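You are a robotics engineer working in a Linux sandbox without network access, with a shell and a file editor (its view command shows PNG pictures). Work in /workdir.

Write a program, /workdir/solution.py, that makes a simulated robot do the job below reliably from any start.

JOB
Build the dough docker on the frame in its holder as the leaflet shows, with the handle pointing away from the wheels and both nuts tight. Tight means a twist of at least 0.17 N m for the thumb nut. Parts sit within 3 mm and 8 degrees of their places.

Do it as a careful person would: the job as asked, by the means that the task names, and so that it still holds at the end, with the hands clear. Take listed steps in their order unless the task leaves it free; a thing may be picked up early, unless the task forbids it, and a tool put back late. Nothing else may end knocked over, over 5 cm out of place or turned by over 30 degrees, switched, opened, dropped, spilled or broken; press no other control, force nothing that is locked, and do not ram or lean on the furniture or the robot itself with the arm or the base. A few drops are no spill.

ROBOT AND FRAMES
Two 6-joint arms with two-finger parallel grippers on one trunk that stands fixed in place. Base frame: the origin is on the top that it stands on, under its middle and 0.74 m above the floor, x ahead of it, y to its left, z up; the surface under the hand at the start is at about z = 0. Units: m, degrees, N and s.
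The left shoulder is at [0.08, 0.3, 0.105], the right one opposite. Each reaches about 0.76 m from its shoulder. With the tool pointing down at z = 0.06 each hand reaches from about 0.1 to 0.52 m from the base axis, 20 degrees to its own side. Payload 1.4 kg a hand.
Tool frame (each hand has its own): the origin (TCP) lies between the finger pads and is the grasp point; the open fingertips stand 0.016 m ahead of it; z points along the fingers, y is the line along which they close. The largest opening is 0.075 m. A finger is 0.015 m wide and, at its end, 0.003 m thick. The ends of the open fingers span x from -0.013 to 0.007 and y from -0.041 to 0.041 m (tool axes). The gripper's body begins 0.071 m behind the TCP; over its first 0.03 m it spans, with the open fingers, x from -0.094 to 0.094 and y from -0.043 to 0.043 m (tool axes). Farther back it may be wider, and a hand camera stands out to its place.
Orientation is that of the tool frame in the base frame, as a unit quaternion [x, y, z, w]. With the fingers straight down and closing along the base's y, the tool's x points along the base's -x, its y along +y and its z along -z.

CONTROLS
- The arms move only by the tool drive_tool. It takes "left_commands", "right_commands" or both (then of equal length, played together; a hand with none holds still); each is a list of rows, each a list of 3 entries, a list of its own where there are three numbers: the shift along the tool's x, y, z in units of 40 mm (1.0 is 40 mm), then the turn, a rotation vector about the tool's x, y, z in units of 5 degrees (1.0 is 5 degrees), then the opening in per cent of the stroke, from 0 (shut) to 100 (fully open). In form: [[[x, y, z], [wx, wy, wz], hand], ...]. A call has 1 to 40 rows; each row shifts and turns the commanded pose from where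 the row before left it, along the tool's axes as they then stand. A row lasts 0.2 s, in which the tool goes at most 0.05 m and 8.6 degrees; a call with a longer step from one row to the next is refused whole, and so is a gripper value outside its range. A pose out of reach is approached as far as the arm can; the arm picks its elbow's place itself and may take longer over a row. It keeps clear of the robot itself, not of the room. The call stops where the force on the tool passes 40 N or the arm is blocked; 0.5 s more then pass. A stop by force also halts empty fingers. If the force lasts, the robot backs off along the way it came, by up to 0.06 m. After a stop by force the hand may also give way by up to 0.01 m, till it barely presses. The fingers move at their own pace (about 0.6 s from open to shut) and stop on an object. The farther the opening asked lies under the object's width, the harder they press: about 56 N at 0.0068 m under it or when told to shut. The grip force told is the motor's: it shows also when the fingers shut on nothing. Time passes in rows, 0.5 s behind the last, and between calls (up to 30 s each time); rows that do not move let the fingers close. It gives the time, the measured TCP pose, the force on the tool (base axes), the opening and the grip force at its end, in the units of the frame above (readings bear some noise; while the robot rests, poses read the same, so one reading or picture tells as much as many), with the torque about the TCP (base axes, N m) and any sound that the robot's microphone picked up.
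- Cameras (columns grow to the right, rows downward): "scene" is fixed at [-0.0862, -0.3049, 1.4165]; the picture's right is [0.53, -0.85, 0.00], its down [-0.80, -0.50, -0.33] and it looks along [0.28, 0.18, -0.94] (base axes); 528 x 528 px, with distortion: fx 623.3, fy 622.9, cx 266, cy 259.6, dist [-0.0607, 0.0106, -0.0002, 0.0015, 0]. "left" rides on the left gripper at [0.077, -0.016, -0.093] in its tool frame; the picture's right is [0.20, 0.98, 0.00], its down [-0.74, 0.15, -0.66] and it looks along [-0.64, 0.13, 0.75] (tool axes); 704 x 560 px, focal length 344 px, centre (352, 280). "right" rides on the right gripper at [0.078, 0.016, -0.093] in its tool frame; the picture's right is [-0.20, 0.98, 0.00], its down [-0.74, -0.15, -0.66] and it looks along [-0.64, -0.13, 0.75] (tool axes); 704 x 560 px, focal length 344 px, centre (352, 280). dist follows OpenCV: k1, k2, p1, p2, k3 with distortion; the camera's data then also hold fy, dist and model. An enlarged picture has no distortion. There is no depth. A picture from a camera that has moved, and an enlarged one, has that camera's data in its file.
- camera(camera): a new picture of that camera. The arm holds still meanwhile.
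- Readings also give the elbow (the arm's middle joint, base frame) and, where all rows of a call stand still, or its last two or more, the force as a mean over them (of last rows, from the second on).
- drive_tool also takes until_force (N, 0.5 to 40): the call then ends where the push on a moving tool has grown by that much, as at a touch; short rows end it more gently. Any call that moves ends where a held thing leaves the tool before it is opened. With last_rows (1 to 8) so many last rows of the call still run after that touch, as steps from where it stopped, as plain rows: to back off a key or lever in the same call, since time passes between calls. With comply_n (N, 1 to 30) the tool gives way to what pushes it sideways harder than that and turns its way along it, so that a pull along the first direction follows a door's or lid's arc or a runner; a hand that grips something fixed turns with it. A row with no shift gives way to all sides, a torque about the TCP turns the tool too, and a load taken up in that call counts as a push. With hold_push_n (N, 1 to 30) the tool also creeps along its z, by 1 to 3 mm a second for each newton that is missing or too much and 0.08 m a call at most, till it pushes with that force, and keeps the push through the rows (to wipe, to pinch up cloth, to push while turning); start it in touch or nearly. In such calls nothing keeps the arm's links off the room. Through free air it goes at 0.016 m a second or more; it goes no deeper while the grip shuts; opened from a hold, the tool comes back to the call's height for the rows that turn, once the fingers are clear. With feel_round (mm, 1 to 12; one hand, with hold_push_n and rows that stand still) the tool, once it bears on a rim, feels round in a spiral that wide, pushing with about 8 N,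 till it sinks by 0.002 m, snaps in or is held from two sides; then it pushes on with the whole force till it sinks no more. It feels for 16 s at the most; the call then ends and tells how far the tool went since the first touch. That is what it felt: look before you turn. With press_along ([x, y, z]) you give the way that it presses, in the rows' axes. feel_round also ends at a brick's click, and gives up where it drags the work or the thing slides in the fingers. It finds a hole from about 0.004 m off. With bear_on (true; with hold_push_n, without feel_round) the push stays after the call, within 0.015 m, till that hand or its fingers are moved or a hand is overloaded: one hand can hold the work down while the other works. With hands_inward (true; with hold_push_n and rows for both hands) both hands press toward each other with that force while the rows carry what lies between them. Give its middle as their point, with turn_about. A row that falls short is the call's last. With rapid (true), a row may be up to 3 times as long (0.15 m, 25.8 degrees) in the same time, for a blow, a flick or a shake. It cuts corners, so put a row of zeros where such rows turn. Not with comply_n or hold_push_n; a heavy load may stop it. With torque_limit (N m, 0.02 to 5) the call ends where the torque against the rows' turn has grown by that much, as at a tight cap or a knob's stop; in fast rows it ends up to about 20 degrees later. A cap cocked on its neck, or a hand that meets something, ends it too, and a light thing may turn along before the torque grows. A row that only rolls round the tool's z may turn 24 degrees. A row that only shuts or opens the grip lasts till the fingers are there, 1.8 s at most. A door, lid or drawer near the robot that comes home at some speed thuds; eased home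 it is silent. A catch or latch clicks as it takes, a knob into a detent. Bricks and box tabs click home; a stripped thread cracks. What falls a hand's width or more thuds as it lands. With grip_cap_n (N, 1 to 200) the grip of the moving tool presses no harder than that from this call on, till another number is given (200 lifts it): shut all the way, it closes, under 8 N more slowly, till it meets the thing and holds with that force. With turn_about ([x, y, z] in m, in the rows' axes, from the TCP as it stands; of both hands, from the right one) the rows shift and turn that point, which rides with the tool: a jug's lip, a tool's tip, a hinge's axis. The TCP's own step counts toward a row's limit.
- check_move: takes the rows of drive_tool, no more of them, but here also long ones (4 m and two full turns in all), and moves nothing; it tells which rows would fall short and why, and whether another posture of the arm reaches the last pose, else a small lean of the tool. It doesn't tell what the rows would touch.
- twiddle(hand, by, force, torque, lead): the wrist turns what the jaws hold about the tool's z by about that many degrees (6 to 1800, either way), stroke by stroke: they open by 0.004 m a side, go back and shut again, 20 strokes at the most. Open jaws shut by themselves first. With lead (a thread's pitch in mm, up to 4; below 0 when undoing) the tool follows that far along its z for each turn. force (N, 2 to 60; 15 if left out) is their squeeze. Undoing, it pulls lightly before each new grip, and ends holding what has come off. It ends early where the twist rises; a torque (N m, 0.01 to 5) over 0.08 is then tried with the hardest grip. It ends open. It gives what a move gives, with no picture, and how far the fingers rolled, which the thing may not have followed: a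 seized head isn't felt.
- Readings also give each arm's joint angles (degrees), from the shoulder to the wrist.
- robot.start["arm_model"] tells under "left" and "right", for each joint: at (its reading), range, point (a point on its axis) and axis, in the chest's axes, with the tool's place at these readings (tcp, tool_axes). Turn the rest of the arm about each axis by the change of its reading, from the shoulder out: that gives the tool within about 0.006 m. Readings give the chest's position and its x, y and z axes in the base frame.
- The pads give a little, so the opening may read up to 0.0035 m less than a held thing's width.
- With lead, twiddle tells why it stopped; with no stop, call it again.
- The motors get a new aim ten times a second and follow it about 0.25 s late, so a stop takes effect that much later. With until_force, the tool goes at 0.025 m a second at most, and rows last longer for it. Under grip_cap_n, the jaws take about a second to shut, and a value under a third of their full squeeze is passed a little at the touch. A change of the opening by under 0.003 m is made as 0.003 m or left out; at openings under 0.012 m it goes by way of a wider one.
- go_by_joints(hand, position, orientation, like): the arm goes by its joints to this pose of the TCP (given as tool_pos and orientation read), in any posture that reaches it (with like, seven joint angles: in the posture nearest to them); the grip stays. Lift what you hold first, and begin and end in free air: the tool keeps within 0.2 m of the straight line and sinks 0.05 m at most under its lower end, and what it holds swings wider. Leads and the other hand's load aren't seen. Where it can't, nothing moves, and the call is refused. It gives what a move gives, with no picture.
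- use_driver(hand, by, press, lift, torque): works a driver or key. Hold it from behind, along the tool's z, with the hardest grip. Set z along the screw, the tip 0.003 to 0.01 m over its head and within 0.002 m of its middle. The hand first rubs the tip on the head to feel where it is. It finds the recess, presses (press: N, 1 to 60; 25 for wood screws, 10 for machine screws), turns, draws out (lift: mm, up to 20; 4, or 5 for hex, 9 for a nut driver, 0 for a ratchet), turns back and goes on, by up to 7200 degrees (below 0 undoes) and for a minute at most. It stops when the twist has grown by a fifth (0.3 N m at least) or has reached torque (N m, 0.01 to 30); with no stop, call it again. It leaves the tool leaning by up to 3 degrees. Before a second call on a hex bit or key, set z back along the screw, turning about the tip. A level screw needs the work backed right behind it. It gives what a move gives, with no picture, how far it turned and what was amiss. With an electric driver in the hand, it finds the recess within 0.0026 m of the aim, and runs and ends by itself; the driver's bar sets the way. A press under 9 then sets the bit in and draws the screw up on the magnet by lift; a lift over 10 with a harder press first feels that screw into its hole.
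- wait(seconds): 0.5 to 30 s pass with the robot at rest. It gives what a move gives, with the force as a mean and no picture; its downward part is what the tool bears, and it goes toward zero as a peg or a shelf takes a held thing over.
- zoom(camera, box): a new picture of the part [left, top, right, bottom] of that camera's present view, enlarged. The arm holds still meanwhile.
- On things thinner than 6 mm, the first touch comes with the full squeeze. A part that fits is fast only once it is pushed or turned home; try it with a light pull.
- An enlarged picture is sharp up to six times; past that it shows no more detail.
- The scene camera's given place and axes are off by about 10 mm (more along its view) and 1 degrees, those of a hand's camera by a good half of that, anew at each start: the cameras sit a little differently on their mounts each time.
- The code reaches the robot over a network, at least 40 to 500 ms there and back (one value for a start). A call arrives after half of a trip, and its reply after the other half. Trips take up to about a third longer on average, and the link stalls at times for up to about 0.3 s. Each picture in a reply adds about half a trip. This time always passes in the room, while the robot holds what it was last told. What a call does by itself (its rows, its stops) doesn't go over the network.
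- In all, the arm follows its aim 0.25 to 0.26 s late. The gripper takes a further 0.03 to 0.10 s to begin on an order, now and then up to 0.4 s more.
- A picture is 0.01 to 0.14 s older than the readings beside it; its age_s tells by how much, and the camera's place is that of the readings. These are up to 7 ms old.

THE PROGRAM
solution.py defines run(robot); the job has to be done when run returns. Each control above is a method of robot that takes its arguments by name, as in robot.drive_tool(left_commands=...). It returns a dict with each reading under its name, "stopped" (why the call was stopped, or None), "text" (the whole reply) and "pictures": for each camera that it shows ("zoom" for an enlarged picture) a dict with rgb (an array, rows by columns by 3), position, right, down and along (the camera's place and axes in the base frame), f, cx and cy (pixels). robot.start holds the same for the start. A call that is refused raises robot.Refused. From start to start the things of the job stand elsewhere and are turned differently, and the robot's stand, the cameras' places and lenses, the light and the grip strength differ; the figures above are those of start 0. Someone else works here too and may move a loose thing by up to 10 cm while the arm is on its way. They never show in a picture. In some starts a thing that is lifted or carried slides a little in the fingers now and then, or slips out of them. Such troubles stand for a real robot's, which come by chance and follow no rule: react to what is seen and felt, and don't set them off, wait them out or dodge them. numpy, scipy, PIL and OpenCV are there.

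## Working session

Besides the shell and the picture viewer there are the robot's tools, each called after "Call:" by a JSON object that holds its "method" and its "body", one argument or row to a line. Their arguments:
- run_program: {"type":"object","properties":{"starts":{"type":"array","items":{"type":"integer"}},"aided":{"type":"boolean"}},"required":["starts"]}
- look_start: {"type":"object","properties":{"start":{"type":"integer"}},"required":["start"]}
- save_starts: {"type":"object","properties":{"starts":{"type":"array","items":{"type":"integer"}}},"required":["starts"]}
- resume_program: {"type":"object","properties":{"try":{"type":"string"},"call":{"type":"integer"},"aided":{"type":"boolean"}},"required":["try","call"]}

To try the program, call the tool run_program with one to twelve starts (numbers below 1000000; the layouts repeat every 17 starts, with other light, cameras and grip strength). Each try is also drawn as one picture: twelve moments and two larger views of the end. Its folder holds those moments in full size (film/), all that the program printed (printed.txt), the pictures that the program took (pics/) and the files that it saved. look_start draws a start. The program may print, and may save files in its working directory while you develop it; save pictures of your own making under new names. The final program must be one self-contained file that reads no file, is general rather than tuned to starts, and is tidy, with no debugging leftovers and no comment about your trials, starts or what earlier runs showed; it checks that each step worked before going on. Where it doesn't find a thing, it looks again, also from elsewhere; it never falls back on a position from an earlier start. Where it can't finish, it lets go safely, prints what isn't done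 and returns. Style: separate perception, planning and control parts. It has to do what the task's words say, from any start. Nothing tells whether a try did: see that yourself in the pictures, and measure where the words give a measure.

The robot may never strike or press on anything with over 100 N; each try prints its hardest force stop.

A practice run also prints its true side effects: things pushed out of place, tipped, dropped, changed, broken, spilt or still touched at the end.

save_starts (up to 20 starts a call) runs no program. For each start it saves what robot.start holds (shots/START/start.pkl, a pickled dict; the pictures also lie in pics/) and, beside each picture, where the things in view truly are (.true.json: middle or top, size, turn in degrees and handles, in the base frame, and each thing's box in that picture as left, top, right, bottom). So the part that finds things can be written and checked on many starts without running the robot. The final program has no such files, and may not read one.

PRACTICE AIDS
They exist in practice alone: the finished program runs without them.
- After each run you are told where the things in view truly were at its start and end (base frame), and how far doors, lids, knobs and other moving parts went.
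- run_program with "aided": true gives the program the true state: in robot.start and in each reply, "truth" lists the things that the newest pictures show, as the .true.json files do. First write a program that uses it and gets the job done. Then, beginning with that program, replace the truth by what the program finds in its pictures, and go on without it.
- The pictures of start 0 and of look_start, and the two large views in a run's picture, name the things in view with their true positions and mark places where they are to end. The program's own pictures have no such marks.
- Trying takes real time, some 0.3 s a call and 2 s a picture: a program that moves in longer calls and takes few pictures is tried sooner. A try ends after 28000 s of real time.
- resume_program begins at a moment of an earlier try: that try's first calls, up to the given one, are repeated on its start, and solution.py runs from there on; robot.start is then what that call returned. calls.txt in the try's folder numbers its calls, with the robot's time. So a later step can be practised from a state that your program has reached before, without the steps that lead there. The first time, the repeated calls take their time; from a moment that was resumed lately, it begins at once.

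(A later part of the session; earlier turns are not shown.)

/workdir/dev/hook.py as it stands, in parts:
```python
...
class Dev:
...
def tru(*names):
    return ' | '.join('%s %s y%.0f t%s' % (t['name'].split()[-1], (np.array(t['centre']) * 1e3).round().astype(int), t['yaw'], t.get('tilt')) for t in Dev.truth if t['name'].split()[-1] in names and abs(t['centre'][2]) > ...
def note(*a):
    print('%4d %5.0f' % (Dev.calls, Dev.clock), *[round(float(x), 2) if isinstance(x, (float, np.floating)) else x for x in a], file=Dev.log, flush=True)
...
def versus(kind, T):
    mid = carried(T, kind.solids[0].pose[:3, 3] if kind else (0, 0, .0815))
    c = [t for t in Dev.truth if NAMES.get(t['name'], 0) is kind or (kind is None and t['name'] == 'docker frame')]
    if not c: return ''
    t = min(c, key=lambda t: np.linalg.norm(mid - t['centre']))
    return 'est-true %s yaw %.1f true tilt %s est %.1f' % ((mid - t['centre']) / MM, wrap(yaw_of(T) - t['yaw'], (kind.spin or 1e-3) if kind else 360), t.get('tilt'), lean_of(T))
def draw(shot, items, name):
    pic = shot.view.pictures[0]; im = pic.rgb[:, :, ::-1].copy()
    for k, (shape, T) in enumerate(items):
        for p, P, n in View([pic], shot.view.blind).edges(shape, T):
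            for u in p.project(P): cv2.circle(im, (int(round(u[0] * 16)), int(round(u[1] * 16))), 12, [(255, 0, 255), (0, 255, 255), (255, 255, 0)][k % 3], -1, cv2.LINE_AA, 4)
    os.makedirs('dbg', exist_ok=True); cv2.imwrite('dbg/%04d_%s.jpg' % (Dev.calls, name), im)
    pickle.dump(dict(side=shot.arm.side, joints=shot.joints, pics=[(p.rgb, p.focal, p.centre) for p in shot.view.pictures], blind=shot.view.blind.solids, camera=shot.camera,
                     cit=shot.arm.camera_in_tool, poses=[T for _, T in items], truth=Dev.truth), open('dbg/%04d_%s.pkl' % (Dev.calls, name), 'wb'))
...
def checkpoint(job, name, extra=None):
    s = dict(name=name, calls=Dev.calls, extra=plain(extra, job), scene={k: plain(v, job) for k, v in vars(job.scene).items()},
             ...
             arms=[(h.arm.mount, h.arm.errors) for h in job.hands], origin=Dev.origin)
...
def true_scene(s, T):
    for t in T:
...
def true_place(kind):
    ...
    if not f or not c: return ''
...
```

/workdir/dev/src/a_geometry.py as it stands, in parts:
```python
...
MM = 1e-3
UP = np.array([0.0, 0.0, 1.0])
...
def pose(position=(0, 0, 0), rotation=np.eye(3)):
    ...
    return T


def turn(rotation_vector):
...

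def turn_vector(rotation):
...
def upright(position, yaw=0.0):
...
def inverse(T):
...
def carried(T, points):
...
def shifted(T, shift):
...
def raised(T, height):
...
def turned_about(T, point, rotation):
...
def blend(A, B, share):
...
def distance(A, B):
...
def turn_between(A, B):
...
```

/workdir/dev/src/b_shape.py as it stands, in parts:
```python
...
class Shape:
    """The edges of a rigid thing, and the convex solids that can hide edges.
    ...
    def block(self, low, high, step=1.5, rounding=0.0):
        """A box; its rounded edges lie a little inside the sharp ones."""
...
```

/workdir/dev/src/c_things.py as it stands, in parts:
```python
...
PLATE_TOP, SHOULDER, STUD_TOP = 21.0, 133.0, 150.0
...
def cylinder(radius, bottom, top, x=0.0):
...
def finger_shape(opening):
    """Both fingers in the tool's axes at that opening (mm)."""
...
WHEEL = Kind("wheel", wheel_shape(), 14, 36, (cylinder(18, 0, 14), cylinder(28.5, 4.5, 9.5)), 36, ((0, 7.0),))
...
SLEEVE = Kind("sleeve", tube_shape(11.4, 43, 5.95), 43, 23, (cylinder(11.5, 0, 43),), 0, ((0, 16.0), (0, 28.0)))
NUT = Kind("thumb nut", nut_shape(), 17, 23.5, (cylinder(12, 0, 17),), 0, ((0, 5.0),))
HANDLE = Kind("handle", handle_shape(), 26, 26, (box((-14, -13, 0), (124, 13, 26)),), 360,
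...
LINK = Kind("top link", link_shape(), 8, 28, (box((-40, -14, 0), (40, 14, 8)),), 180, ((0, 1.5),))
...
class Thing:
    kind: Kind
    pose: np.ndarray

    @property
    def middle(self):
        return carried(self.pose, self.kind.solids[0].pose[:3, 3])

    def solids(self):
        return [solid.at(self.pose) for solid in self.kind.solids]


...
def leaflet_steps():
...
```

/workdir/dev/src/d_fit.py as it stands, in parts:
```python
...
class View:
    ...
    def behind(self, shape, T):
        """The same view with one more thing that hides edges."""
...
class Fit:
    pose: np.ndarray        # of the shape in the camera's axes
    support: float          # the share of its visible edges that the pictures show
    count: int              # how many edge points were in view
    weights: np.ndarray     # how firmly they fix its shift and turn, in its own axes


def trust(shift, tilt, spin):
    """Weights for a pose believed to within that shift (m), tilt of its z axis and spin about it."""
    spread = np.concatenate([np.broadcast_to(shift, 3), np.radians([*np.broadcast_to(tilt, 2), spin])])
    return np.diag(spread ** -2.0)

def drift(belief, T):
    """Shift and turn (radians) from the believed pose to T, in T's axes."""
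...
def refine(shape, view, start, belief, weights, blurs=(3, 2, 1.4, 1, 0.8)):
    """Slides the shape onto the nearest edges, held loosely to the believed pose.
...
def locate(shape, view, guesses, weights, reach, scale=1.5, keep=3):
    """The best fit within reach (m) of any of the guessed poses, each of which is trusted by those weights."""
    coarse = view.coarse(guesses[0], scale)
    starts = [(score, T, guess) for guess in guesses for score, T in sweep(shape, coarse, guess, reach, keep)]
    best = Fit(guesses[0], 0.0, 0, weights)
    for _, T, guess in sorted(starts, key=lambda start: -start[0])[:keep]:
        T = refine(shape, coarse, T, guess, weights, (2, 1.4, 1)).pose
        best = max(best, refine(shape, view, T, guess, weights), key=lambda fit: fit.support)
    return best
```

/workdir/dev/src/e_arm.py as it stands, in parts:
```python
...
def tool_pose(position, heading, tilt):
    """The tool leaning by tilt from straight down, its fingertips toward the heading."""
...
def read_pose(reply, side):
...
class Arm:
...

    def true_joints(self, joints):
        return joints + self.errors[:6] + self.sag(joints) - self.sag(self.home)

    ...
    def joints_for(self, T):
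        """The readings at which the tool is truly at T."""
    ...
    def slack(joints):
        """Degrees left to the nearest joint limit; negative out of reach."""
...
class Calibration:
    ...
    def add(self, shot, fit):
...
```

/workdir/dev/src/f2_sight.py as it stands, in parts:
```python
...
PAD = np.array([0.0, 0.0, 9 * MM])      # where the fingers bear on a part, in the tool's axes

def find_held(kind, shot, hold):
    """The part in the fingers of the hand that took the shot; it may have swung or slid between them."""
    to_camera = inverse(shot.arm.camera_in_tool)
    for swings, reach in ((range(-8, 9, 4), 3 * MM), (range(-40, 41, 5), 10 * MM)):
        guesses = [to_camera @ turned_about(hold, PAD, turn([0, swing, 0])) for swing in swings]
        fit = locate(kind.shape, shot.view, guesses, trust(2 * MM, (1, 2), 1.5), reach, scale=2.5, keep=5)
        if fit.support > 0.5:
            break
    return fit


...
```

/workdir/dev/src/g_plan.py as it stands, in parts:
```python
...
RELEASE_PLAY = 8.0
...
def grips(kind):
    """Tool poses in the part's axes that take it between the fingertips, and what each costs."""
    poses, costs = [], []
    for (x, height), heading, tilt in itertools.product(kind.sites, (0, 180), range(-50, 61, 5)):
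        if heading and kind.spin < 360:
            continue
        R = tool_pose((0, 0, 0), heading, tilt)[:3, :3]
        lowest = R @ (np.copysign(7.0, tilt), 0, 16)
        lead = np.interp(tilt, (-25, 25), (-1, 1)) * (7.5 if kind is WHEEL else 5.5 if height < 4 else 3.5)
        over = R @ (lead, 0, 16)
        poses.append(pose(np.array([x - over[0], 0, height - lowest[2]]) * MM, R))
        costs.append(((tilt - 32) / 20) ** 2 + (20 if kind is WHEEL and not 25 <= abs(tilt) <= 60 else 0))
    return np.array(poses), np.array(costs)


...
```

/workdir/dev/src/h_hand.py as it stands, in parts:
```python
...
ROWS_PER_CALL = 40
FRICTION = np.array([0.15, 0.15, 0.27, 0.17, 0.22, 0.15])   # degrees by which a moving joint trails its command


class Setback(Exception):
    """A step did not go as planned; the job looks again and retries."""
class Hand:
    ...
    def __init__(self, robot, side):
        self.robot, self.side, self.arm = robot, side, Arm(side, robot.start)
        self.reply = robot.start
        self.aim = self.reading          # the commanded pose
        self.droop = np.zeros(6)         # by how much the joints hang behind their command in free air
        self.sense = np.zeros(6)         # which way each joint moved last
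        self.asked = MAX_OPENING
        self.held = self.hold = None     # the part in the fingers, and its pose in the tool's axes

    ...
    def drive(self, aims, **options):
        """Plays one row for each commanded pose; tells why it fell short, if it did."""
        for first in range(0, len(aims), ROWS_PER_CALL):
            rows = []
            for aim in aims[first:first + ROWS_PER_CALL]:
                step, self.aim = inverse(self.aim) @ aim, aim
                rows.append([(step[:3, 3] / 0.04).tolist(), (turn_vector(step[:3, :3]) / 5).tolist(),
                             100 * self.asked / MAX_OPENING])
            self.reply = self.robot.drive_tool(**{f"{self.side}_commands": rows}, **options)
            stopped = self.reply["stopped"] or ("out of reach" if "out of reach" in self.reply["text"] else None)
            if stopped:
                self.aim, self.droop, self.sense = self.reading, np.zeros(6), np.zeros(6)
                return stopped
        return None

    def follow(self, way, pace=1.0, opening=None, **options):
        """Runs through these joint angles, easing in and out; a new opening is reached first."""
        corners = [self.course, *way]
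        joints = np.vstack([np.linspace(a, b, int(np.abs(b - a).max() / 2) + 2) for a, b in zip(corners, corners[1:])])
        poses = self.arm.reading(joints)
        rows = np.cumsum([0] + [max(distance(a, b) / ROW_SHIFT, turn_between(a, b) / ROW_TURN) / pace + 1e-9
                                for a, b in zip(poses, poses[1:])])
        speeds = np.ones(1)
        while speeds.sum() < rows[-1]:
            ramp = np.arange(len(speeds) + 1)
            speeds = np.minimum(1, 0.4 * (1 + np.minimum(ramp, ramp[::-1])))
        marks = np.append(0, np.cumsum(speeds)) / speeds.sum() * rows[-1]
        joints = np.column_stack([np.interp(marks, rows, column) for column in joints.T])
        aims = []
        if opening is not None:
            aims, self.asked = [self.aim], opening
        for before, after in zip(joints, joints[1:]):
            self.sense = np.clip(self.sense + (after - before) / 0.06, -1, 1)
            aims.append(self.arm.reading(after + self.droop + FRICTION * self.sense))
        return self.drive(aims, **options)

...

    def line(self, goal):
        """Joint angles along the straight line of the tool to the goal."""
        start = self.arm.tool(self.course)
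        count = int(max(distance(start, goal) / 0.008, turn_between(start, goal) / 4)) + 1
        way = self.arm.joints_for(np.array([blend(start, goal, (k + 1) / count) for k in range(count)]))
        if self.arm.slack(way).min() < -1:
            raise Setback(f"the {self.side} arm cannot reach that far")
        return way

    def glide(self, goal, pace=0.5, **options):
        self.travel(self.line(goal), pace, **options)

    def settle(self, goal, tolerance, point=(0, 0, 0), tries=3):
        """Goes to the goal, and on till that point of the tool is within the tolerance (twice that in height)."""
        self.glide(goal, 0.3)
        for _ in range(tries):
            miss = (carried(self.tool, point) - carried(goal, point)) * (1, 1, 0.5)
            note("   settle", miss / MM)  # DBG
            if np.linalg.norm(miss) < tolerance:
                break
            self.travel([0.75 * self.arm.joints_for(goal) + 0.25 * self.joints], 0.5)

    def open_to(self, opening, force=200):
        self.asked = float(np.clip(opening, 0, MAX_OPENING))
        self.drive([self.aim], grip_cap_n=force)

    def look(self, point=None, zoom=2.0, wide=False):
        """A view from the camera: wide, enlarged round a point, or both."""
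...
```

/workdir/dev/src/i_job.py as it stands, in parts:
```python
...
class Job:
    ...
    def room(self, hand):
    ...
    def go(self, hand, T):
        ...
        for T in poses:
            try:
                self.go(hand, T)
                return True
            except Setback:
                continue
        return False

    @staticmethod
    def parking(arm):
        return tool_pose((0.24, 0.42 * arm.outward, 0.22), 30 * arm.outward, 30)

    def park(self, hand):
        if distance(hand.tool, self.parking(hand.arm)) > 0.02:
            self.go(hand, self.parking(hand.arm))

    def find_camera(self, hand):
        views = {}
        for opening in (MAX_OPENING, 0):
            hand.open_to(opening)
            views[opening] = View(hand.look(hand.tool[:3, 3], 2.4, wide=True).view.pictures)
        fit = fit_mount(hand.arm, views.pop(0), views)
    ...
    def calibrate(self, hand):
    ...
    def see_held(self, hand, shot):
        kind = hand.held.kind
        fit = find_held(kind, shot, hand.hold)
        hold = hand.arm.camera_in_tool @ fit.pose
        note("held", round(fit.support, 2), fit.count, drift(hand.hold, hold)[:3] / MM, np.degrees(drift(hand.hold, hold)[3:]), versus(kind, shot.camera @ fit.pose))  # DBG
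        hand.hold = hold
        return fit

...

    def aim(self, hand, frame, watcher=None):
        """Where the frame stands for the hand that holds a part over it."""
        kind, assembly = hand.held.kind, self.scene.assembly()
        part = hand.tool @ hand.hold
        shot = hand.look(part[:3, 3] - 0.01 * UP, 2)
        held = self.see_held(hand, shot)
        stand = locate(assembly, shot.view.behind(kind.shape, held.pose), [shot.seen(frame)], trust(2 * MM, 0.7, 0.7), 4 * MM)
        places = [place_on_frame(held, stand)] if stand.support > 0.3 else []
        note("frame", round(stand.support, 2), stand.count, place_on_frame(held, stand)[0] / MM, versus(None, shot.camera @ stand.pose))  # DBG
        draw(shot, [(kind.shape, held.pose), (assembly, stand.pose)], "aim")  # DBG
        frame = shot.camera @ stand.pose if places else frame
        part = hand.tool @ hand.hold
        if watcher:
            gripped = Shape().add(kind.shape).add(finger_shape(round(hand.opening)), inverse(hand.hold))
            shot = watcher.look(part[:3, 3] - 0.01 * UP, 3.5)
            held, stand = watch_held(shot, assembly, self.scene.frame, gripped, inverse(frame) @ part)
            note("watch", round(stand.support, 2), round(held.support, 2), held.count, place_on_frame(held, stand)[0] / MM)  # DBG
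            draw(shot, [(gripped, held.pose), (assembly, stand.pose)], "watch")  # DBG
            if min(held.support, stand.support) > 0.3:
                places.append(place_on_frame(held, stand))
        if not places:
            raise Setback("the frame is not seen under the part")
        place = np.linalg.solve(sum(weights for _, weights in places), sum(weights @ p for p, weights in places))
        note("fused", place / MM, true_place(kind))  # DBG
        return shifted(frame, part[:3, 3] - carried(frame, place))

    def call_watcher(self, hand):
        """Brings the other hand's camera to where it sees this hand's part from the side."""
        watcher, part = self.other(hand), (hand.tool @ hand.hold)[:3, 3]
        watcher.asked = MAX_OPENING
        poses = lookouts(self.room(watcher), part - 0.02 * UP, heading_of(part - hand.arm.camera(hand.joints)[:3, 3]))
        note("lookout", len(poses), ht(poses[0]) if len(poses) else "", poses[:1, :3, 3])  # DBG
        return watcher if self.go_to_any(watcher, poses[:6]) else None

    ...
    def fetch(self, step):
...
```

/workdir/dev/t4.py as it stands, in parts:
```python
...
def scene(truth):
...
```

```bash
cd /workdir/dev
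cat > ed.py <<'E'
def sub(f,a,b):
    f='/workdir/dev/src/'+f; s=open(f).read(); assert s.count(a)==1,(f,a,s.count(a)); open(f,'w').write(s.replace(a,b))
def between(f,a,b,new):
    f='/workdir/dev/src/'+f; s=open(f).read(); i=s.index(a); j=s.index(b,i) if b else len(s); open(f,'w').write(s[:i]+new+s[j:])
E
python - <<'E'
from ed import *
sub('h_hand.py','''FRICTION = np.array([0.15, 0.15, 0.27, 0.17, 0.22, 0.15])   # degrees by which a moving joint trails its command
''','')
sub('e_arm.py','''    def true_joints(''','''    @staticmethod
    def friction(joints):
        """Degrees by which each joint trails its command when it moves."""
        return np.array([0.14, 0.17 + 0.3 * max(0.0, np.sin(np.radians(joints[1]))), 0.15, 0.17, 0.2, 0.16])

    def true_joints(''')
between('h_hand.py','        self.aim = self.reading          # the commanded pose','        self.asked','''        self.anchor()
''')
between('h_hand.py','''    @property
    def reading''','''    @property
    def joints''','''    def anchor(self):
        """Takes the command to be where the tool is, as at the start and after a stop."""
        self.aim = self.reading          # the commanded pose
        self.course = self.joints        # where the joints would stand if the hand touched nothing
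        self.bias = np.zeros(6)          # by how much the command has to lead that, apart from friction
        self.moves = 0                   # through free air, that the bias was learnt from

    @property
    def reading(self):
        return read_pose(self.reply, self.side)

''')
between('h_hand.py','''    @property
    def course''','''    @property
    def tool''','')
sub('h_hand.py','''                self.aim, self.droop, self.sense = self.reading, np.zeros(6), np.zeros(6)
''','''                self.anchor()
''')
between('h_hand.py','        aims = []\n','    def line(','''        aims, sense = [], np.zeros(6)
        if opening is not None:
            aims, self.asked = [self.aim], opening
        for before, after in zip(joints, joints[1:]):
            sense = np.clip(sense + (after - before) / 0.12, -1, 1)
            aims.append(self.arm.reading(after + self.bias + sense * self.arm.friction(after)))
        self.course = joints[-1]
        return self.drive(aims, **options)

    def travel(self, way, pace=1.0, **options):
        """Follows a way through free air."""
        self.course = self.joints
        stopped = self.follow(way, pace, **options)
        if stopped:
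            raise Setback(f"the {self.side} arm fell short: {stopped}")
        self.moves += 1
        self.bias += (self.course - self.joints) * max(0.15, 1 / (self.moves + 0.3))

''')
between('h_hand.py','    def line(','    def open_to(','''    def line(self, goal):
        """Joint angles along the straight line of the tool from its course to the goal."""
        start = self.arm.tool(self.course)
        count = int(max(distance(start, goal) / 0.008, turn_between(start, goal) / 4)) + 1
        way = self.arm.joints_for(np.array([blend(start, goal, (k + 1) / count) for k in range(count)]))
        if self.arm.slack(way).min() < -1:
            raise Setback(f"the {self.side} arm cannot reach that far")
        return way

    def glide(self, goal, pace=0.5, **options):
        self.course = self.joints
        self.travel(self.line(goal), pace, **options)

    def press(self, goal, pace=0.25, **options):
        """Moves the command along a straight line, whether or not the tool can follow."""
        return self.follow(self.line(goal), pace, **options)

    def settle(self, goal, tolerance, point=(0, 0, 0), tries=3):
        """Goes to the goal, and tries anew till that point of the tool is within the tolerance (twice that in height)."""
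        for _ in range(tries):
            self.glide(goal, 0.3)
            miss = carried(self.tool, point) - carried(goal, point)
            note("   settle", miss / MM)  # DBG
            if np.linalg.norm(miss * (1, 1, 0.5)) < tolerance:
                break

''')
sub('d_fit.py','''    weights: np.ndarray     # how firmly they fix its shift and turn, in its own axes
''','''    weights: np.ndarray     # how firmly they fix its shift and turn, in its own axes

    @property
    def evidence(self):
        """How many more of its edge points are shown than chance would give."""
        return (self.support - 0.2) * self.count
''')
sub('d_fit.py','''        best = max(best, refine(shape, view, T, guess, weights), key=lambda fit: fit.support)
    return best''','''        fits.append(refine(shape, view, T, guess, weights))
    return max(fits, key=lambda fit: fit.evidence, default=Fit(guesses[0], 0.0, 0, weights))''')
sub('d_fit.py','''    best = Fit(guesses[0], 0.0, 0, weights)
    for _, T, guess''','''    fits = []
    for _, T, guess''')
between('f2_sight.py','def find_held',None,'''def find_held(kind, view, tool, hold):
    """A part between the fingers of a tool (in the camera's axes); it may have swung or slid since it had that hold."""
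    best = locate(kind.shape, view, [tool @ hold], trust(1.5 * MM, (1, 1.5), 1), 2.5 * MM, scale=2.5, keep=2)
    for swings, reach in (((-10, -5, 5, 10), 3 * MM), (range(-40, 41, 5), 10 * MM)):
        guesses = [tool @ turned_about(hold, PAD, turn([0, swing, 0])) for swing in swings]
        fit = locate(kind.shape, view, guesses, trust(2 * MM, (1, 2), 1), reach, scale=2.5, keep=4)
        if fit.support > 0.9 * best.support and fit.evidence > 1.15 * best.evidence:
            best = fit
        if best.support > 0.45:
            break
    return best


def watch_held(shot, assembly, frame, kind, fingers, relative, hold):
    """Fits of a part in the other hand's fingers, believed at that pose relative to the frame, and of the frame."""
    gripped = Shape().add(kind.shape).add(fingers, inverse(hold))
    seen = shot.seen(frame)
    stand = locate(assembly, shot.view.behind(gripped, seen @ relative), [seen], trust(2 * MM, 0.7, 0.7), 6 * MM)
    view = shot.view.behind(assembly, stand.pose)
    tool = locate(gripped, view, [stand.pose @ relative], trust(2 * MM, 1, 1), 6 * MM, scale=2).pose @ inverse(hold)
    return find_held(kind, view.behind(fingers, tool), tool, hold), stand


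def relative_pose(sightings):
    """The part's pose in the frame's axes, from fits of both in each of some views."""
    first, total, pull = None, np.zeros((6, 6)), np.zeros(6)
    for part, frame in sightings:
        relative = inverse(frame.pose) @ part.pose
        first = relative if first is None else first
        back = relative[:3, :3].T
        carry = np.block([[back, -back @ np.cross(relative[:3, 3], np.eye(3)).T], [np.zeros((3, 3)), back]])
        sight = np.append(part.pose[:3, 3] @ part.pose[:3, :3], np.zeros(3))
        weights = np.linalg.inv(np.linalg.inv(part.weights) + carry @ np.linalg.inv(frame.weights) @ carry.T
                                + 0.015 ** 2 * np.outer(sight, sight) + np.linalg.inv(trust(0.15 * MM, 0.3, 0.3)))
        total, pull = total + weights, pull + weights @ drift(first, relative)
    step = np.linalg.solve(total, pull)
    return first @ pose(step[:3], turn(np.degrees(step[3:])))


''')
sub('i_job.py','find_held(kind, shot, hand.hold)','find_held(kind, shot.view, inverse(hand.arm.camera_in_tool), hand.hold)')
between('i_job.py','    def aim(','    def call_watcher','''    def aim(self, hand, frame, watcher=None):
        """Where the frame stands for the hand that holds a part over it."""
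        kind, assembly = hand.held.kind, self.scene.assembly()
        shot = hand.look((hand.tool @ hand.hold)[:3, 3] - 0.01 * UP, 2)
        held = self.see_held(hand, shot)
        stand = locate(assembly, shot.view.behind(kind.shape, held.pose), [shot.seen(frame)], trust(2 * MM, 0.7, 0.7), 5 * MM)
        sightings = [(held, stand)] if stand.support > 0.3 else []
        note("frame", round(stand.support, 2), stand.count, rel(held, stand), versus(None, shot.camera @ stand.pose))  # DBG
        draw(shot, [(kind.shape, held.pose), (assembly, stand.pose)], "aim")  # DBG
        frame = shot.camera @ stand.pose if sightings else frame
        part = hand.tool @ hand.hold
        if watcher:
            shot = watcher.look(part[:3, 3] - 0.01 * UP, 3.5)
            held, stand = watch_held(shot, assembly, self.scene.frame, kind, finger_shape(round(hand.opening)),
                                     inverse(frame) @ part, hand.hold)
            note("watch", round(stand.support, 2), round(held.support, 2), held.count, rel(held, stand))  # DBG
            draw(shot, [(kind.shape, held.pose), (assembly, stand.pose)], "watch")  # DBG
            if min(held.support, stand.support) > 0.3:
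                sightings.append((held, stand))
        if not sightings:
            raise Setback("the frame is not seen under the part")
        seen = frame @ relative_pose(sightings)
        note("fused", rel(relative_pose(sightings)), true_place(kind))  # DBG
        hand.hold = inverse(hand.tool) @ pose(part[:3, 3], seen[:3, :3])
        return shifted(frame, part[:3, 3] - seen[:3, 3])

''')
sub('c_things.py','''23.5, (cylinder(12, 0, 17),), 0, ((0, 5.0),))''','''23.5, (cylinder(12, 0, 17),), 0, ((0, 4.0),))''')
sub('g_plan.py','(7.5 if kind is WHEEL else 5.5 if height < 4 else 3.5)','(7.5 if kind is WHEEL else 5.5 if height < 4.5 else 3.5)')
E
cat >> hook.py <<'E'
def rel(a, b=None):
    T = a if b is None else inverse(b.pose) @ a.pose
    return '%s lean %s' % ((T[:3, 3] / MM).round(1), np.degrees(T[:2, 2]).round(1))
E
cat > x5.py <<'E'
def ready(job):
    for hand in job.hands: job.find_camera(hand)
    for hand, s in zip(job.hands, (1, -1)):
        for x, y, z, yaw, tilt in [(.30,.33,.17,5,5),(.27,.30,.15,-95,0),(.27,.15,.17,-35,5)]:
            hand.travel([hand.arm.joints_for(tool_pose((x, y * s, z), yaw * s, tilt))]); hand.look()
        hand.travel([hand.arm.joints_for(job.parking(hand.arm))])
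    true_scene(job.scene, Dev.every.values()); note('known', [t.kind.name for t in job.scene.loose])
    for hand in job.hands:
        job.calibrate(hand); job.park(hand)
    checkpoint(job, 'ready')
def line_up(job, hand, transfer, step):
    seat = inverse(job.scene.frame) @ transfer.goal
    at = lambda frame, height, a=0: frame @ raised(seat, (height - step.z) * MM) @ upright((0, 0, 0), a) @ inverse(hand.hold)
    frame = job.scene.frame
    job.go(hand, at(frame, STUD_TOP + 15))
    watcher = job.call_watcher(hand)
    frame = job.aim(hand, frame, watcher)
    hand.settle(at(frame, STUD_TOP + 5), 1.2 * MM, hand.hold[:3, 3], 2)
    frame = job.aim(hand, frame, watcher)
    hand.settle(at(frame, STUD_TOP + 3), 1 * MM, hand.hold[:3, 3])
    return frame, at, watcher
def experiment(job, state):
    steps = leaflet_steps()
    if not state: ready(job)
    if not job.scene.mounted:
        step = steps[-3]
        hand, transfer = job.fetch(step)
        frame, at, watcher = line_up(job, hand, transfer, step)
        for h in (144, 132):
            hand.press(at(frame, h)); note(h, hand.strain / MM, tru('link', 'frame'))
        hand.open_to(LINK.width + RELEASE_PLAY)
        thing, hand.held = hand.held, None; thing.pose = transfer.goal; job.scene.mounted.append(thing)
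        hand.glide(at(frame, 165)); note(tru('link', 'frame'))
        checkpoint(job, 'ready')
    step = steps[-2]
    hand, transfer = job.fetch(step)
    frame, at, watcher = line_up(job, hand, transfer, step)
    checkpoint(job, 'over', transfer)
    hand.press(at(frame, 145)); note(hand.strain / MM, hand.reply[hand.side + '_wrist_force'], tru('nut', 'link', 'frame'))
    job.aim(hand, frame, watcher)
    z = ((hand.tool @ hand.hold)[2, 3] - frame[2, 3]) / MM; note('z', z)
    if z > 149: return
    if watcher: job.park(watcher)
    cost = job.room(hand).cost(np.array([at(frame, z, -x) for x in range(0, 200, 5)]), 50)
    L = 5 * (np.argmax(cost > 8) - 1); note('L', L)
    frames = {0: frame, L: frame}
    def arc(z, a, b):
        return hand.arm.joints_for(np.array([at(blend(frames[0], frames[L], x / L), z, -x) for x in np.linspace(a, b, 25)]))
    W = lambda: (hand.opening, hand.reply[hand.side + '_wrist_torque'])
    def look(a, z):
        shot = hand.look(carried(frames[a], (step.x * MM, 0, .14)), 2)
        shape = job.scene.assembly(); nut = raised(step.seat, (z - step.z) * MM)
        stand = locate(Shape().add(shape).add(NUT.shape, nut, edges=False), shot.view, [shot.seen(frames[a])], trust(2 * MM, 1, 1), 6 * MM)
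        fit = locate(NUT.shape, shot.view.behind(shape, stand.pose), [stand.pose @ nut], trust((.3 * MM, .3 * MM, 2 * MM), .5, 1), 3 * MM, scale=2.5)
        T = shot.camera @ stand.pose
        note('look', a, round(stand.support, 2), round(fit.support, 2), rel(fit, stand), 'moved', (T @ nut - frames[a] @ nut)[:3, 3] / MM, turn_vector(T[:3, :3] @ frames[a][:3, :3].T))
        draw(shot, [(NUT.shape, fit.pose), (shape, stand.pose)], 'nut'); frames[a] = T
        return (inverse(stand.pose) @ fit.pose)[2, 3] / MM
    z = 147; seated = 0
    for stroke in range(40):
        force = [12, 12, 12, 12, 20, 20, 30, 30, 45, 45, 60, 60][min(seated, 11)]
        s = hand.follow(arc(z - (2 if stroke < 2 else .3), 0, L), .9 if z > 141.5 else .6, opening=0, grip_cap_n=force)
        note('turned', force, s, hand.strain / MM, *W(), tru('nut', 'frame'))
        z = max(141, z - L / 360)
        if stroke in (0, 4):
            hand.open_to(50); z = look(L, z)
        s = hand.follow(arc(z, L, 0), 1, opening=50)
        note('back', s, round(z, 1), hand.strain / MM, *W(), tru('nut', 'frame'))
        if stroke % 4 == 0 or z < 141.6: z = look(0, z)
        seated += z < 141.3
        if seated == 1: checkpoint(job, 'turning', [transfer, frames[0], frames[L], z, L])
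        if seated > 11: break
E
python - <<'E'
s=open('/workdir/dev/src/i_job.py').read(); print('hand.hold[1, 3] = 0' in s)
E
python build.py x5.py
```

```text
True
1697 lines
```

Call:
{"method": "run_program", "body": {
  "starts": [0,7,11],
  "aided": true
}}

```text
start 0: the program ran to its end; ended at 471 s after 180 calls; force stops 0; side effects: none; picture: runs/018_start0/film.png
truly, at the start (base frame, m): docker wheel middle [0.524, -0.135, 0.007], turned 58.0 degrees; spacer ring middle [0.41, 0.391, 0.005], turned -180.0 degrees; docker wheel middle [0.266, 0.417, 0.007], turned 150.0 degrees; spacer ring middle [0.305, 0.243, 0.005], turned 13.0 degrees; docker wheel middle [0.233, 0.193, 0.007], turned 3.0 degrees; spacer ring middle [0.366, 0.233, 0.005], turned -22.0 degrees; docker wheel middle [0.312, 0.147, 0.007], turned -101.0 degrees; spacer ring middle [0.312, 0.311, 0.005], turned 64.0 degrees; docker wheel middle [0.445, 0.131, 0.007], turned -150.0 degrees; long sleeve middle [0.366, -0.412, 0.021], turned -48.0 degrees; long sleeve middle [0.593, -0.406, 0.021], turned -81.0 degrees; docker handle middle [0.405, -0.136, 0.013], turned 98.0 degrees; top link middle [0.345, -0.22, 0.016], turned -90.0 degrees; thumb nut middle [0.501, -0.296, 0.009], turned 165.0 degrees; thumb nut middle [0.287, -0.088, 0.009], turned 102.0 degrees; docker frame middle [0.45, -0.01, 0.081], turned -90.0 degrees
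truly, at the end (base frame, m): docker wheel middle [0.524, -0.135, 0.007], turned 58.0 degrees; spacer ring middle [0.41, 0.391, 0.005], turned -180.0 degrees; docker wheel middle [0.266, 0.417, 0.007], turned 150.0 degrees; spacer ring middle [0.305, 0.243, 0.005], turned 13.0 degrees; docker wheel middle [0.233, 0.193, 0.007], turned 3.0 degrees; docker wheel middle [0.312, 0.147, 0.007], turned -101.0 degrees; long sleeve middle [0.366, -0.412, 0.021], turned -48.0 degrees; long sleeve middle [0.593, -0.406, 0.021], turned -81.0 degrees; docker handle middle [0.405, -0.136, 0.013], turned 98.0 degrees; top link middle [0.45, -0.01, 0.137], turned -92.0 degrees; thumb nut middle [0.501, -0.296, 0.009], turned 165.0 degrees; thumb nut middle [0.45, 0.016, 0.149], turned 90.0 degrees; docker frame middle [0.45, -0.01, 0.081], turned -91.0 degrees; leaflet middle [0.688, -0.044, 0.133], turned -90.0 degrees

start 7: the program ran to its end; ended at 484 s after 174 calls; force stops 0; side effects: dk frame tipped; picture: runs/018_start7/film.png
truly, at the start (base frame, m): docker wheel middle [0.326, -0.026, 0.007], turned -68.0 degrees; spacer ring middle [0.455, 0.113, 0.005], turned -121.0 degrees; docker wheel middle [0.303, 0.062, 0.007], turned 95.0 degrees; spacer ring middle [0.402, -0.166, 0.005], turned 108.0 degrees; docker wheel middle [0.696, 0.224, 0.007], turned 121.0 degrees; spacer ring middle [0.365, 0.243, 0.005], turned -80.0 degrees; docker wheel middle [0.478, 0.248, 0.007], turned -1.0 degrees; spacer ring middle [0.177, 0.115, 0.005], turned 168.0 degrees; docker wheel middle [0.443, 0.425, 0.007], turned 18.0 degrees; long sleeve middle [0.532, -0.004, 0.021], turned 61.0 degrees; long sleeve middle [0.362, -0.546, 0.021], turned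 24.0 degrees; docker handle middle [0.2, -0.032, 0.013], turned 27.0 degrees; top link middle [0.345, -0.27, 0.016], turned -90.0 degrees; thumb nut middle [0.529, -0.282, 0.009], turned -69.0 degrees; thumb nut middle [0.266, -0.255, 0.009], turned 20.0 degrees; docker frame middle [0.45, -0.06, 0.081], turned -90.0 degrees
truly, at the end (base frame, m): docker wheel middle [0.326, -0.026, 0.007], turned -68.0 degrees; spacer ring middle [0.455, 0.113, 0.005], turned -121.0 degrees; docker wheel middle [0.303, 0.062, 0.007], turned 95.0 degrees; spacer ring middle [0.402, -0.166, 0.005], turned 108.0 degrees; docker wheel middle [0.696, 0.224, 0.007], turned 121.0 degrees; spacer ring middle [0.365, 0.243, 0.005], turned -80.0 degrees; docker wheel middle [0.478, 0.248, 0.007], turned -1.0 degrees; spacer ring middle [0.177, 0.115, 0.005], turned 168.0 degrees; docker wheel middle [0.443, 0.425, 0.007], turned 18.0 degrees; long sleeve middle [0.532, -0.004, 0.021], turned 61.0 degrees; long sleeve middle [0.362, -0.546, 0.021], turned 24.0 degrees; docker handle middle [0.2, -0.032, 0.013], turned 27.0 degrees; top link middle [0.569, -0.044, 0.016], turned -83.0 degrees; thumb nut middle [0.578, -0.017, 0.016], turned 116.0 degrees; thumb nut middle [0.266, -0.255, 0.009], turned 20.0 degrees; docker frame middle [0.514, -0.052, 0.022], turned -83.0 degrees
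FAILED =0, grip_cap_n=force)
  File "solution.py", line 1284, in follow
    joints = np.vstack([np.linspace(a, b, int(np.abs(b - a).max() / 2) + 2) for a, b in zip(corners, corners[1:])])
                                          ~~~^^^^^^^^^^^^^^^^^^^^^^^^^
ValueError: cannot convert float NaN to integer

start 11: the program ran to its end; ended at 567 s after 198 calls; force stops 0; side effects: dk frame tipped; picture: runs/018_start11/film.png
truly, at the start (base frame, m): docker wheel middle [0.446, 0.248, 0.007], turned -86.0 degrees; spacer ring middle [0.456, -0.193, 0.005], turned 97.0 degrees; docker wheel middle [0.271, 0.233, 0.007], turned 141.0 degrees; spacer ring middle [0.419, 0.113, 0.005], turned 143.0 degrees; docker wheel middle [0.125, 0.072, 0.007], turned 54.0 degrees; spacer ring middle [0.322, -0.007, 0.005], turned -146.0 degrees; docker wheel middle [0.339, 0.162, 0.007], turned -95.0 degrees; spacer ring middle [0.229, 0.148, 0.005], turned -43.0 degrees; docker wheel middle [0.239, -0.06, 0.007], turned -112.0 degrees; long sleeve middle [0.711, -0.201, 0.021], turned -121.0 degrees; long sleeve middle [0.458, -0.295, 0.021], turned -173.0 degrees; docker handle middle [0.368, -0.101, 0.013], turned 109.0 degrees; top link middle [0.541, -0.265, 0.016], turned -45.0 degrees; thumb nut middle [0.632, -0.239, 0.009], turned 42.0 degrees; thumb nut middle [0.675, -0.426, 0.009], turned 45.0 degrees; docker frame middle [0.467, -0.042, 0.081], turned -45.0 degrees
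truly, at the end (base frame, m): docker wheel middle [0.446, 0.248, 0.007], turned -86.0 degrees; docker wheel middle [0.271, 0.233, 0.007], turned 141.0 degrees; spacer ring middle [0.419, 0.113, 0.005], turned 143.0 degrees; docker wheel middle [0.125, 0.072, 0.007], turned 54.0 degrees; spacer ring middle [0.322, -0.007, 0.005], turned -146.0 degrees; docker wheel middle [0.339, 0.162, 0.007], turned -95.0 degrees; spacer ring middle [0.229, 0.148, 0.005], turned -43.0 degrees; docker wheel middle [0.239, -0.06, 0.007], turned -112.0 degrees; long sleeve middle [0.711, -0.201, 0.021], turned -121.0 degrees; long sleeve middle [0.458, -0.295, 0.021], turned -173.0 degrees; docker handle middle [0.368, -0.101, 0.013], turned 109.0 degrees; top link middle [0.548, 0.051, 0.015], turned 139.0 degrees; thumb nut middle [0.632, -0.239, 0.009], turned 42.0 degrees; thumb nut middle [0.536, 0.078, 0.015], turned 140.0 degrees; docker frame middle [0.512, 0.01, 0.022], turned -41.0 degrees; leaflet middle [0.682, 0.083, 0.133], turned -45.0 degrees
```

```bash
cd /workdir/runs; f(){ sed -n '/checkpoint over/,$p' 018_start$1/log.txt | grep -v -E "held|  frame [0-9]|watch|back" | sed -E 's/ None / /; s/frame \[/F[/; s/nut \[/N[/; s/^ +//' | cut -c1-170; }; f 0; echo; f 7 | head -42
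```

```text
94   116 checkpoint over 94
95   116 [ 0.14 -0.07 -2.33] [3.7, -5.8, 3.7] link [450 -11 136] y-90 t2 | N[450  16 155] y176 t0 | F[450 -10  81] y-90 t0
96   116 frame 0.48 377 [-26.1  -0.8 147.3] lean [-0.7 -0.3] est-true [1.86 2.8  0.85] yaw -3.0 true tilt 0 est 1.4
97   116 fused [-26.5  -0.2 147.5] lean [ 0.3 -0.5] true mid [-26.    0.  155.5] tilt 0 frame tilt 0
97   116 z 147.91
98   122 L 115
99   126 turned 12 [-0.88  0.01 -0.22] 22.0 [0.03, -0.04, 0.07] N[450  16 155] y61 t0 | F[450 -10  81] y-91 t0
101   127 look 115 0.74 0.52 [-26.4   0.2 146.5] lean [-2.9  0.1] moved [-0.72 -3.06 -0.54] [0.86 1.2  0.99]
103   132 look 0 0.48 0.45 [-26.4  -0.3 146.9] lean [-0.8 -0.1] moved [-0.14 -1.43  0.29] [ 0.29  0.64 -0.29]
104   139 turned 12 [-2.49  0.35  0.2 ] 23.6 [-0.09, -0.13, 0.01] N[452  15 155] y-54 t1 | F[451 -11  82] y-91 t1
106   150 turned 12 [-2.01 -2.36 -0.66] 22.0 [0.07, -0.1, 0.1] N[451  15 154] y-165 t0 | F[450 -11  82] y-91 t0
108   161 turned 12 [-3.21 -2.14  0.67] 23.6 [0.06, -0.12, 0.11] N[452  16 154] y81 t1 | F[451 -10  82] y-91 t1
110   172 turned 12 [-1.81  0.02 -0.42] 22.4 [0.06, -0.07, 0.09] N[452  16 154] y-29 t1 | F[451 -10  81] y-91 t1
112   173 look 115 0.66 0.53 [-26.5  -0.2 145.3] lean [-3.3 -0.6] moved [-0.71 -1.46 -0.15] [ 0.26  0.63 -0.71]
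114   177 look 0 0.49 0.4 [-26.4  -0.4 145.8] lean [-1.8 -1.3] moved [ 1.63 -0.07 -0.49] [0.46 1.27 1.03]
115   184 turned 12 [-3.02 -2.56 -1.37] 23.8 [0.06, -0.08, 0.09] N[453  15 154] y-142 t1 | F[451 -11  82] y-91 t1
117   195 turned 12 [-3.31 -1.33  0.15] 22.0 [0.04, -0.13, 0.12] N[452  16 153] y105 t1 | F[451 -10  81] y-91 t1
119   206 turned 12 [-4.02 -0.6  -0.04] 23.6 [0.05, -0.08, 0.08] N[453  14 153] y-11 t1 | F[451 -11  82] y-91 t1
121   217 turned 12 [-3.5  -1.51 -0.73] 22.2 [0.15, 0.03, 0.06] N[452  16 152] y-120 t1 | F[451 -10  82] y-91 t1
123   221 look 0 0.51 0.52 [-26.3  -0.5 144.5] lean [-0.8 -0.1] moved [-1.23  0.47  0.2 ] [-0.51 -1.26 -1.07]
124   228 turned 12 [-4.01 -0.47  0.94] 23.6 [0.11, -0.08, 0.09] N[453  16 152] y125 t1 | F[451 -10  82] y-91 t1
126   239 turned 12 [-2.11 -0.15 -0.5 ] 22.0 [0.09, -0.08, 0.12] N[451  14 152] y15 t1 | F[451 -11  82] y-91 t1
128   250 turned 12 [-3.72 -0.95 -1.38] 23.8 [0.09, -0.07, 0.07] N[453  16 152] y-99 t1 | F[452 -10  82] y-91 t1
130   261 turned 12 [-2.53 -1.55  0.73] 22.0 [-0.06, -0.05, 0.09] N[452  16 151] y150 t1 | F[451 -10  82] y-91 t1
132   265 look 0 0.52 0.48 [-26.2  -0.3 143.2] lean [-0.6 -0.3] moved [0.44 1.21 0.31] [-0.29  0.22 -0.31]
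133   272 turned 12 [-3.52 -1.03 -0.81] 23.6 [0.03, -0.1, 0.12] N[453  16 151] y36 t1 | F[451 -10  82] y-91 t1
135   283 turned 12 [-2.62 -1.01 -1.22] 22.0 [-0.01, -0.06, 0.08] N[452  15 151] y-75 t1 | F[451 -10  82] y-91 t1
137   294 turned 12 [-4.23 -0.49  0.52] 23.6 [0.03, -0.11, 0.09] N[453  16 150] y171 t1 | F[451 -10  82] y-91 t1
139   304 turned 12 [-3.03 -1.91  0.44] 22.0 [0.07, -0.08, 0.08] N[452  16 150] y60 t1 | F[451 -10  81] y-91 t1
141   309 look 0 0.49 0.46 [-26.5  -0.4 141.7] lean [-0.7 -1. ] moved [-0.84 -1.69 -0.05] [ 0.32  0.81 -0.04]
142   316 turned 12 [-3.92 -0.77 -0.62] 23.6 [0.05, -0.09, 0.12] N[453  16 150] y-54 t1 | F[451 -10  82] y-91 t1
144   320 look 0 0.53 0.47 [-26.1  -0.4 141.5] lean [-0.1 -0.6] moved [0.69 1.28 0.26] [-0.83 -0.6  -0.38]
145   327 turned 12 [-3.64 -1.16  0.91] 22.0 [-0.04, -0.06, 0.1] N[452  16 149] y-165 t1 | F[451 -10  82] y-91 t1
147   331 look 0 0.56 0.51 [-25.7  -0.1 141.2] lean [ 0.5 -0.4] moved [-0.81 -0.15 -0.52] [-0.71 -0.18  1.75]
147   331 checkpoint turning 147
148   340 turned 12 [-2.24 -0.52  1.75] 22.6 [0.09, -0.1, 0.29] N[451  18 149] y156 t1 | F[450  -9  82] y-91 t1
150   344 look 0 0.59 0.5 [-25.9  -0.5 141.2] lean [ 0.3 -0.3] moved [-0.2   0.16  0.07] [ 0.12 -0.27  0.4 ]
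153   357 look 0 0.62 0.51 [-25.9  -0.4 141.2] lean [ 0.3 -0.2] moved [ 0.55  0.23 -0.08] [-0.07  0.21  0.57]
154   366 turned 12 [-2.09 -6.43  2.71] 22.4 [0.07, -0.12, 0.21] N[451  15 150] y154 t1 | F[450 -10  82] y-91 t1
156   370 look 0 0.64 0.49 [-25.9  -0.3 141.2] lean [ 0.  -0.2] moved [-0.07 -0.55 -0.12] [ 0.35 -0.19  0.02]
157   379 turned 20 [-2.57 -2.05  3.34] 22.4 [0.12, -0.08, 0.12] N[451  17 149] y145 t0 | F[450  -9  82] y-91 t0
159   384 look 0 0.64 0.49 [-26.   -0.3 141.2] lean [-0.  0.] moved [0.55 0.89 0.28] [ 0.01 -0.03  0.17]
160   392 turned 20 [-1.77 -2.56  3.86] 22.6 [0.08, -0.11, 0.12] N[451  17 149] y144 t0 | F[450  -9  82] y-91 t0
162   397 look 0 0.64 0.48 [-25.6  -0.3 141.3] lean [ 0.1 -0.1] moved [-0.14 -0.61 -0.33] [-0.07  0.   -0.18]
163   405 turned 30 [-3.17 -3.26  3.61] 23.4 [0.08, -0.12, 0.25] N[452  17 149] y128 t1 | F[451  -9  82] y-91 t1
165   410 look 0 0.59 0.48 [-26.   -0.4 141.2] lean [0.1 0.1] moved [-0.33  0.14  0.12] [ 0.08 -0.04  0.22]
166   418 turned 30 [-1.98 -3.56  3.86] 23.2 [0.12, -0.12, 0.35] N[451  17 149] y126 t0 | F[450 -10  81] y-91 t0
168   422 look 0 0.62 0.49 [-26.   -0.5 141.2] lean [ 0. -0.] moved [0.09 0.1  0.11] [-0.05  0.06 -0.17]
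169   430 turned 45 [-4.06 -1.31  3.33] 21.8 [0.18, -0.24, 0.96] N[453  17 149] y111 t1 | F[451  -9  82] y-91 t1
171   434 look 0 0.61 0.49 [-26.   -0.4 141.2] lean [ 0.  -0.2] moved [-0.27 -0.29  0.23] [-0.03  0.05 -0.04]
172   442 turned 45 [-2.86 -1.62  2.77] 21.8 [0.09, -0.15, 0.63] N[452  17 149] y110 t1 | F[451  -9  82] y-91 t1
174   446 look 0 0.62 0.48 [-25.8  -0.3 141.2] lean [0.1 0. ] moved [ 0.36 -0.04 -0.29] [ 0.01 -0.    0.02]
175   453 turned 60 [-3.59 -4.88  2.56] 23.0 [0.22, -0.19, 0.73] N[453  18 149] y92 t1 | F[451  -9  82] y-91 t1
177   458 look 0 0.64 0.47 [-26.   -0.4 141.2] lean [ 0.1 -0. ] moved [-0.15 -0.03 -0.14] [-0.01  0.02 -0.03]
178   466 turned 60 [-2.21 -8.95  1.25] 23.2 [0.21, -0.04, 0.64] N[452  16 149] y90 t1 | F[451 -10  81] y-91 t1
180   470 look 0 0.64 0.52 [-25.9  -0.3 141.2] lean [ 0.1 -0.1] moved [0.06 0.21 0.11] [-0.01 -0.04 -0.06]

98   129 checkpoint over 98
99   130 [-1.44 -0.35 -2.04] [6.2, 0.9, 3.0] link [452 -60 136] y-90 t3 | N[452 -34 155] y28 t1 | F[451 -60  82] y-90 t1
100   130 frame 0.64 318 [-24.6  -0.5 147.2] lean [-2.  -0.3] est-true [ 0.04  4.34 -1.69] yaw 0.0 true tilt 1 est 2.8
101   130 fused [-26.3  -0.2 147.1] lean [-1.3 -1.6] true mid [-26.    1.  154.5] tilt 1 frame tilt 1
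101   130 z 148.07
102   135 L 125
103   140 turned 12 [ 1.09  0.41 -4.16] 22.3 [-0.12, 0.05, 0.07] N[450 -37 156] y-100 t1 | F[450 -61  82] y-90 t1
105   141 look 125 0.56 0.52 [-26.6   0.2 146.3] lean [-0.5  0.6] moved [ 0.45 -1.35  1.96] [-0.52  1.3   0.29]
107   146 look 0 0.68 0.55 [-26.   -0.1 146.5] lean [0.1 0.4] moved [-0.43  3.1   0.7 ] [-0.12 -0.03 -0.14]
108   154 turned 12 [ 1.09 -1.6  -2.02] 23.2 [0.0, 0.03, 0.07] N[451 -35 155] y134 t1 | F[450 -61  82] y-91 t1
110   165 turned 12 [ 0.12 -0.96 -0.24] 23.6 [-0.03, -0.01, 0.09] N[450 -36 155] y8 t1 | F[450 -61  82] y-91 t1
112   177 turned 12 [-0.33  0.28 -0.47] 23.6 [0.0, 0.04, 0.08] N[450 -36 155] y-116 t1 | F[450 -61  82] y-91 t1
114   189 turned 12 [-1.86  2.13 -1.47] 22.1 [-0.05, -0.11, 0.05] N[450 -37 155] y124 t1 | F[450 -62  82] y-91 t1
116   190 look 125 0.57 0.49 [-26.6   0.3 145. ] lean [-0.6  0.2] moved [-0.35  0.3  -0.62] [-0.05  0.02 -0.18]
118   195 look 0 0.67 0.5 [-26.1  -0.5 145.2] lean [0.3 0. ] moved [0.24 0.14 0.27] [ 0.22  0.22 -0.43]
119   202 turned 12 [-2.14 -0.34 -1.9 ] 22.9 [0.0, 0.05, 0.03] N[450 -34 153] y-3 t0 | F[450 -60  81] y-91 t0
121   214 turned 12 [-0.98 -1.38 -1.3 ] 23.5 [-0.02, 0.08, 0.13] N[450 -34 153] y-129 t0 | F[450 -60  81] y-91 t0
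123   226 turned 12 [ 0.01 -2.   -0.82] 23.9 [-0.01, 0.07, 0.06] N[450 -35 152] y106 t0 | F[450 -61  81] y-91 t0
125   238 turned 12 [-0.98  1.06 -0.97] 22.2 [-0.09, -0.06, 0.03] N[449 -36 153] y-11 t1 | F[449 -61  82] y-90 t1
127   243 look 0 0.66 0.52 [-26.   -0.3 143.9] lean [0.4 0.2] moved [-0.94 -0.02 -0.05] [-0.16 -0.29  0.7 ]
128   250 turned 12 [-1.32 -1.31 -2.04] 22.8 [-0.09, -0.08, 0.05] N[450 -34 152] y-139 t0 | F[450 -60  81] y-91 t0
130   262 turned 12 [-1.14 -1.05 -0.12] 23.5 [-0.02, 0.0, 0.1] N[450 -35 151] y95 t0 | F[450 -60  81] y-91 t0
132   274 turned 12 [-0.45 -0.13 -2.09] 23.6 [-0.05, 0.02, 0.04] N[450 -36 152] y-30 t1 | F[450 -61  82] y-91 t1
134   286 turned 12 [-0.09  0.08 -2.83] 22.1 [-0.06, -0.01, 0.05] N[452 -37 152] y-146 t1 | F[451 -62  82] y-91 t1
136   291 look 0 0.62 0.52 [-26.   -0.  142.5] lean [-1.3  0.4] moved [-0.06 -0.31 -0.01] [-0.03 -0.35 -0.26]
137   298 turned 12 [-1.2  -1.47 -0.96] 22.8 [0.04, 0.07, 0.1] N[450 -34 150] y86 t0 | F[450 -60  81] y-91 t0
139   310 turned 12 [-0.63 -0.15 -2.09] 23.5 [-0.03, 0.09, 0.07] N[450 -35 150] y-39 t1 | F[450 -61  82] y-91 t0
141   322 turned 12 [-0.89  1.05 -1.86] 23.5 [0.02, -0.01, 0.06] N[450 -36 150] y-163 t1 | F[450 -61  82] y-91 t1
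143   327 look 0 0.64 0.56 [-25.8   0.  141.5] lean [-1.3  0.1] moved [ 0.9   0.27 -0.11] [-0.04  0.5  -0.48]
144   336 turned 12 [-2.25  0.59 -4.24] 22.1 [-0.05, -0.02, 0.06] N[454 -38 151] y78 t2 | F[452 -62  83] y-91 t2
146   341 look 0 0.65 0.52 [-25.8  -0.4 141.2] lean [-0.  -0.2] moved [-0.39  0.31 -0.24] [-1.5  -0.03  0.21]
146   341 checkpoint turning 146
149   356 look 0 0.09 0.14 [-25.9   0.1 142.5] lean [ 0.2 -0.2] moved [-2.12 -5.07 -0.03] [ 1.11 -1.2  -1.18]
149   356 checkpoint turning 149
150   364 turned 12 [-0.18  1.22 -0.23] 0.0 [0.06, 0.02, 0.06] 
151   369 checkpoint turning 151
152   376 turned 12 [-1.28  1.47 -0.75] 0.0 [-0.05, -0.01, 0.03] 
153   382 checkpoint turning 153
154   389 turned 12 [-1.01  0.66  0.38] 0.0 [0.05, 0.04, 0.02] 
156   394 look 0 0.2 0.16 [-26.    0.2 138. ] lean [0.2 0.1] moved [1.08 3.66 4.67] [-1.12  0.47  0.57]
157   404 turned 12 [-0.4  -0.16  0.68] 0.0 [0.06, -0.03, 0.01] 
159   410 look 0 0.21 0.17 [-26.   -0.3 136.2] lean [ 0.1 -0.1] moved [ 7.23 -1.6   7.26] [ 0.4   1.23 -0.69]
```

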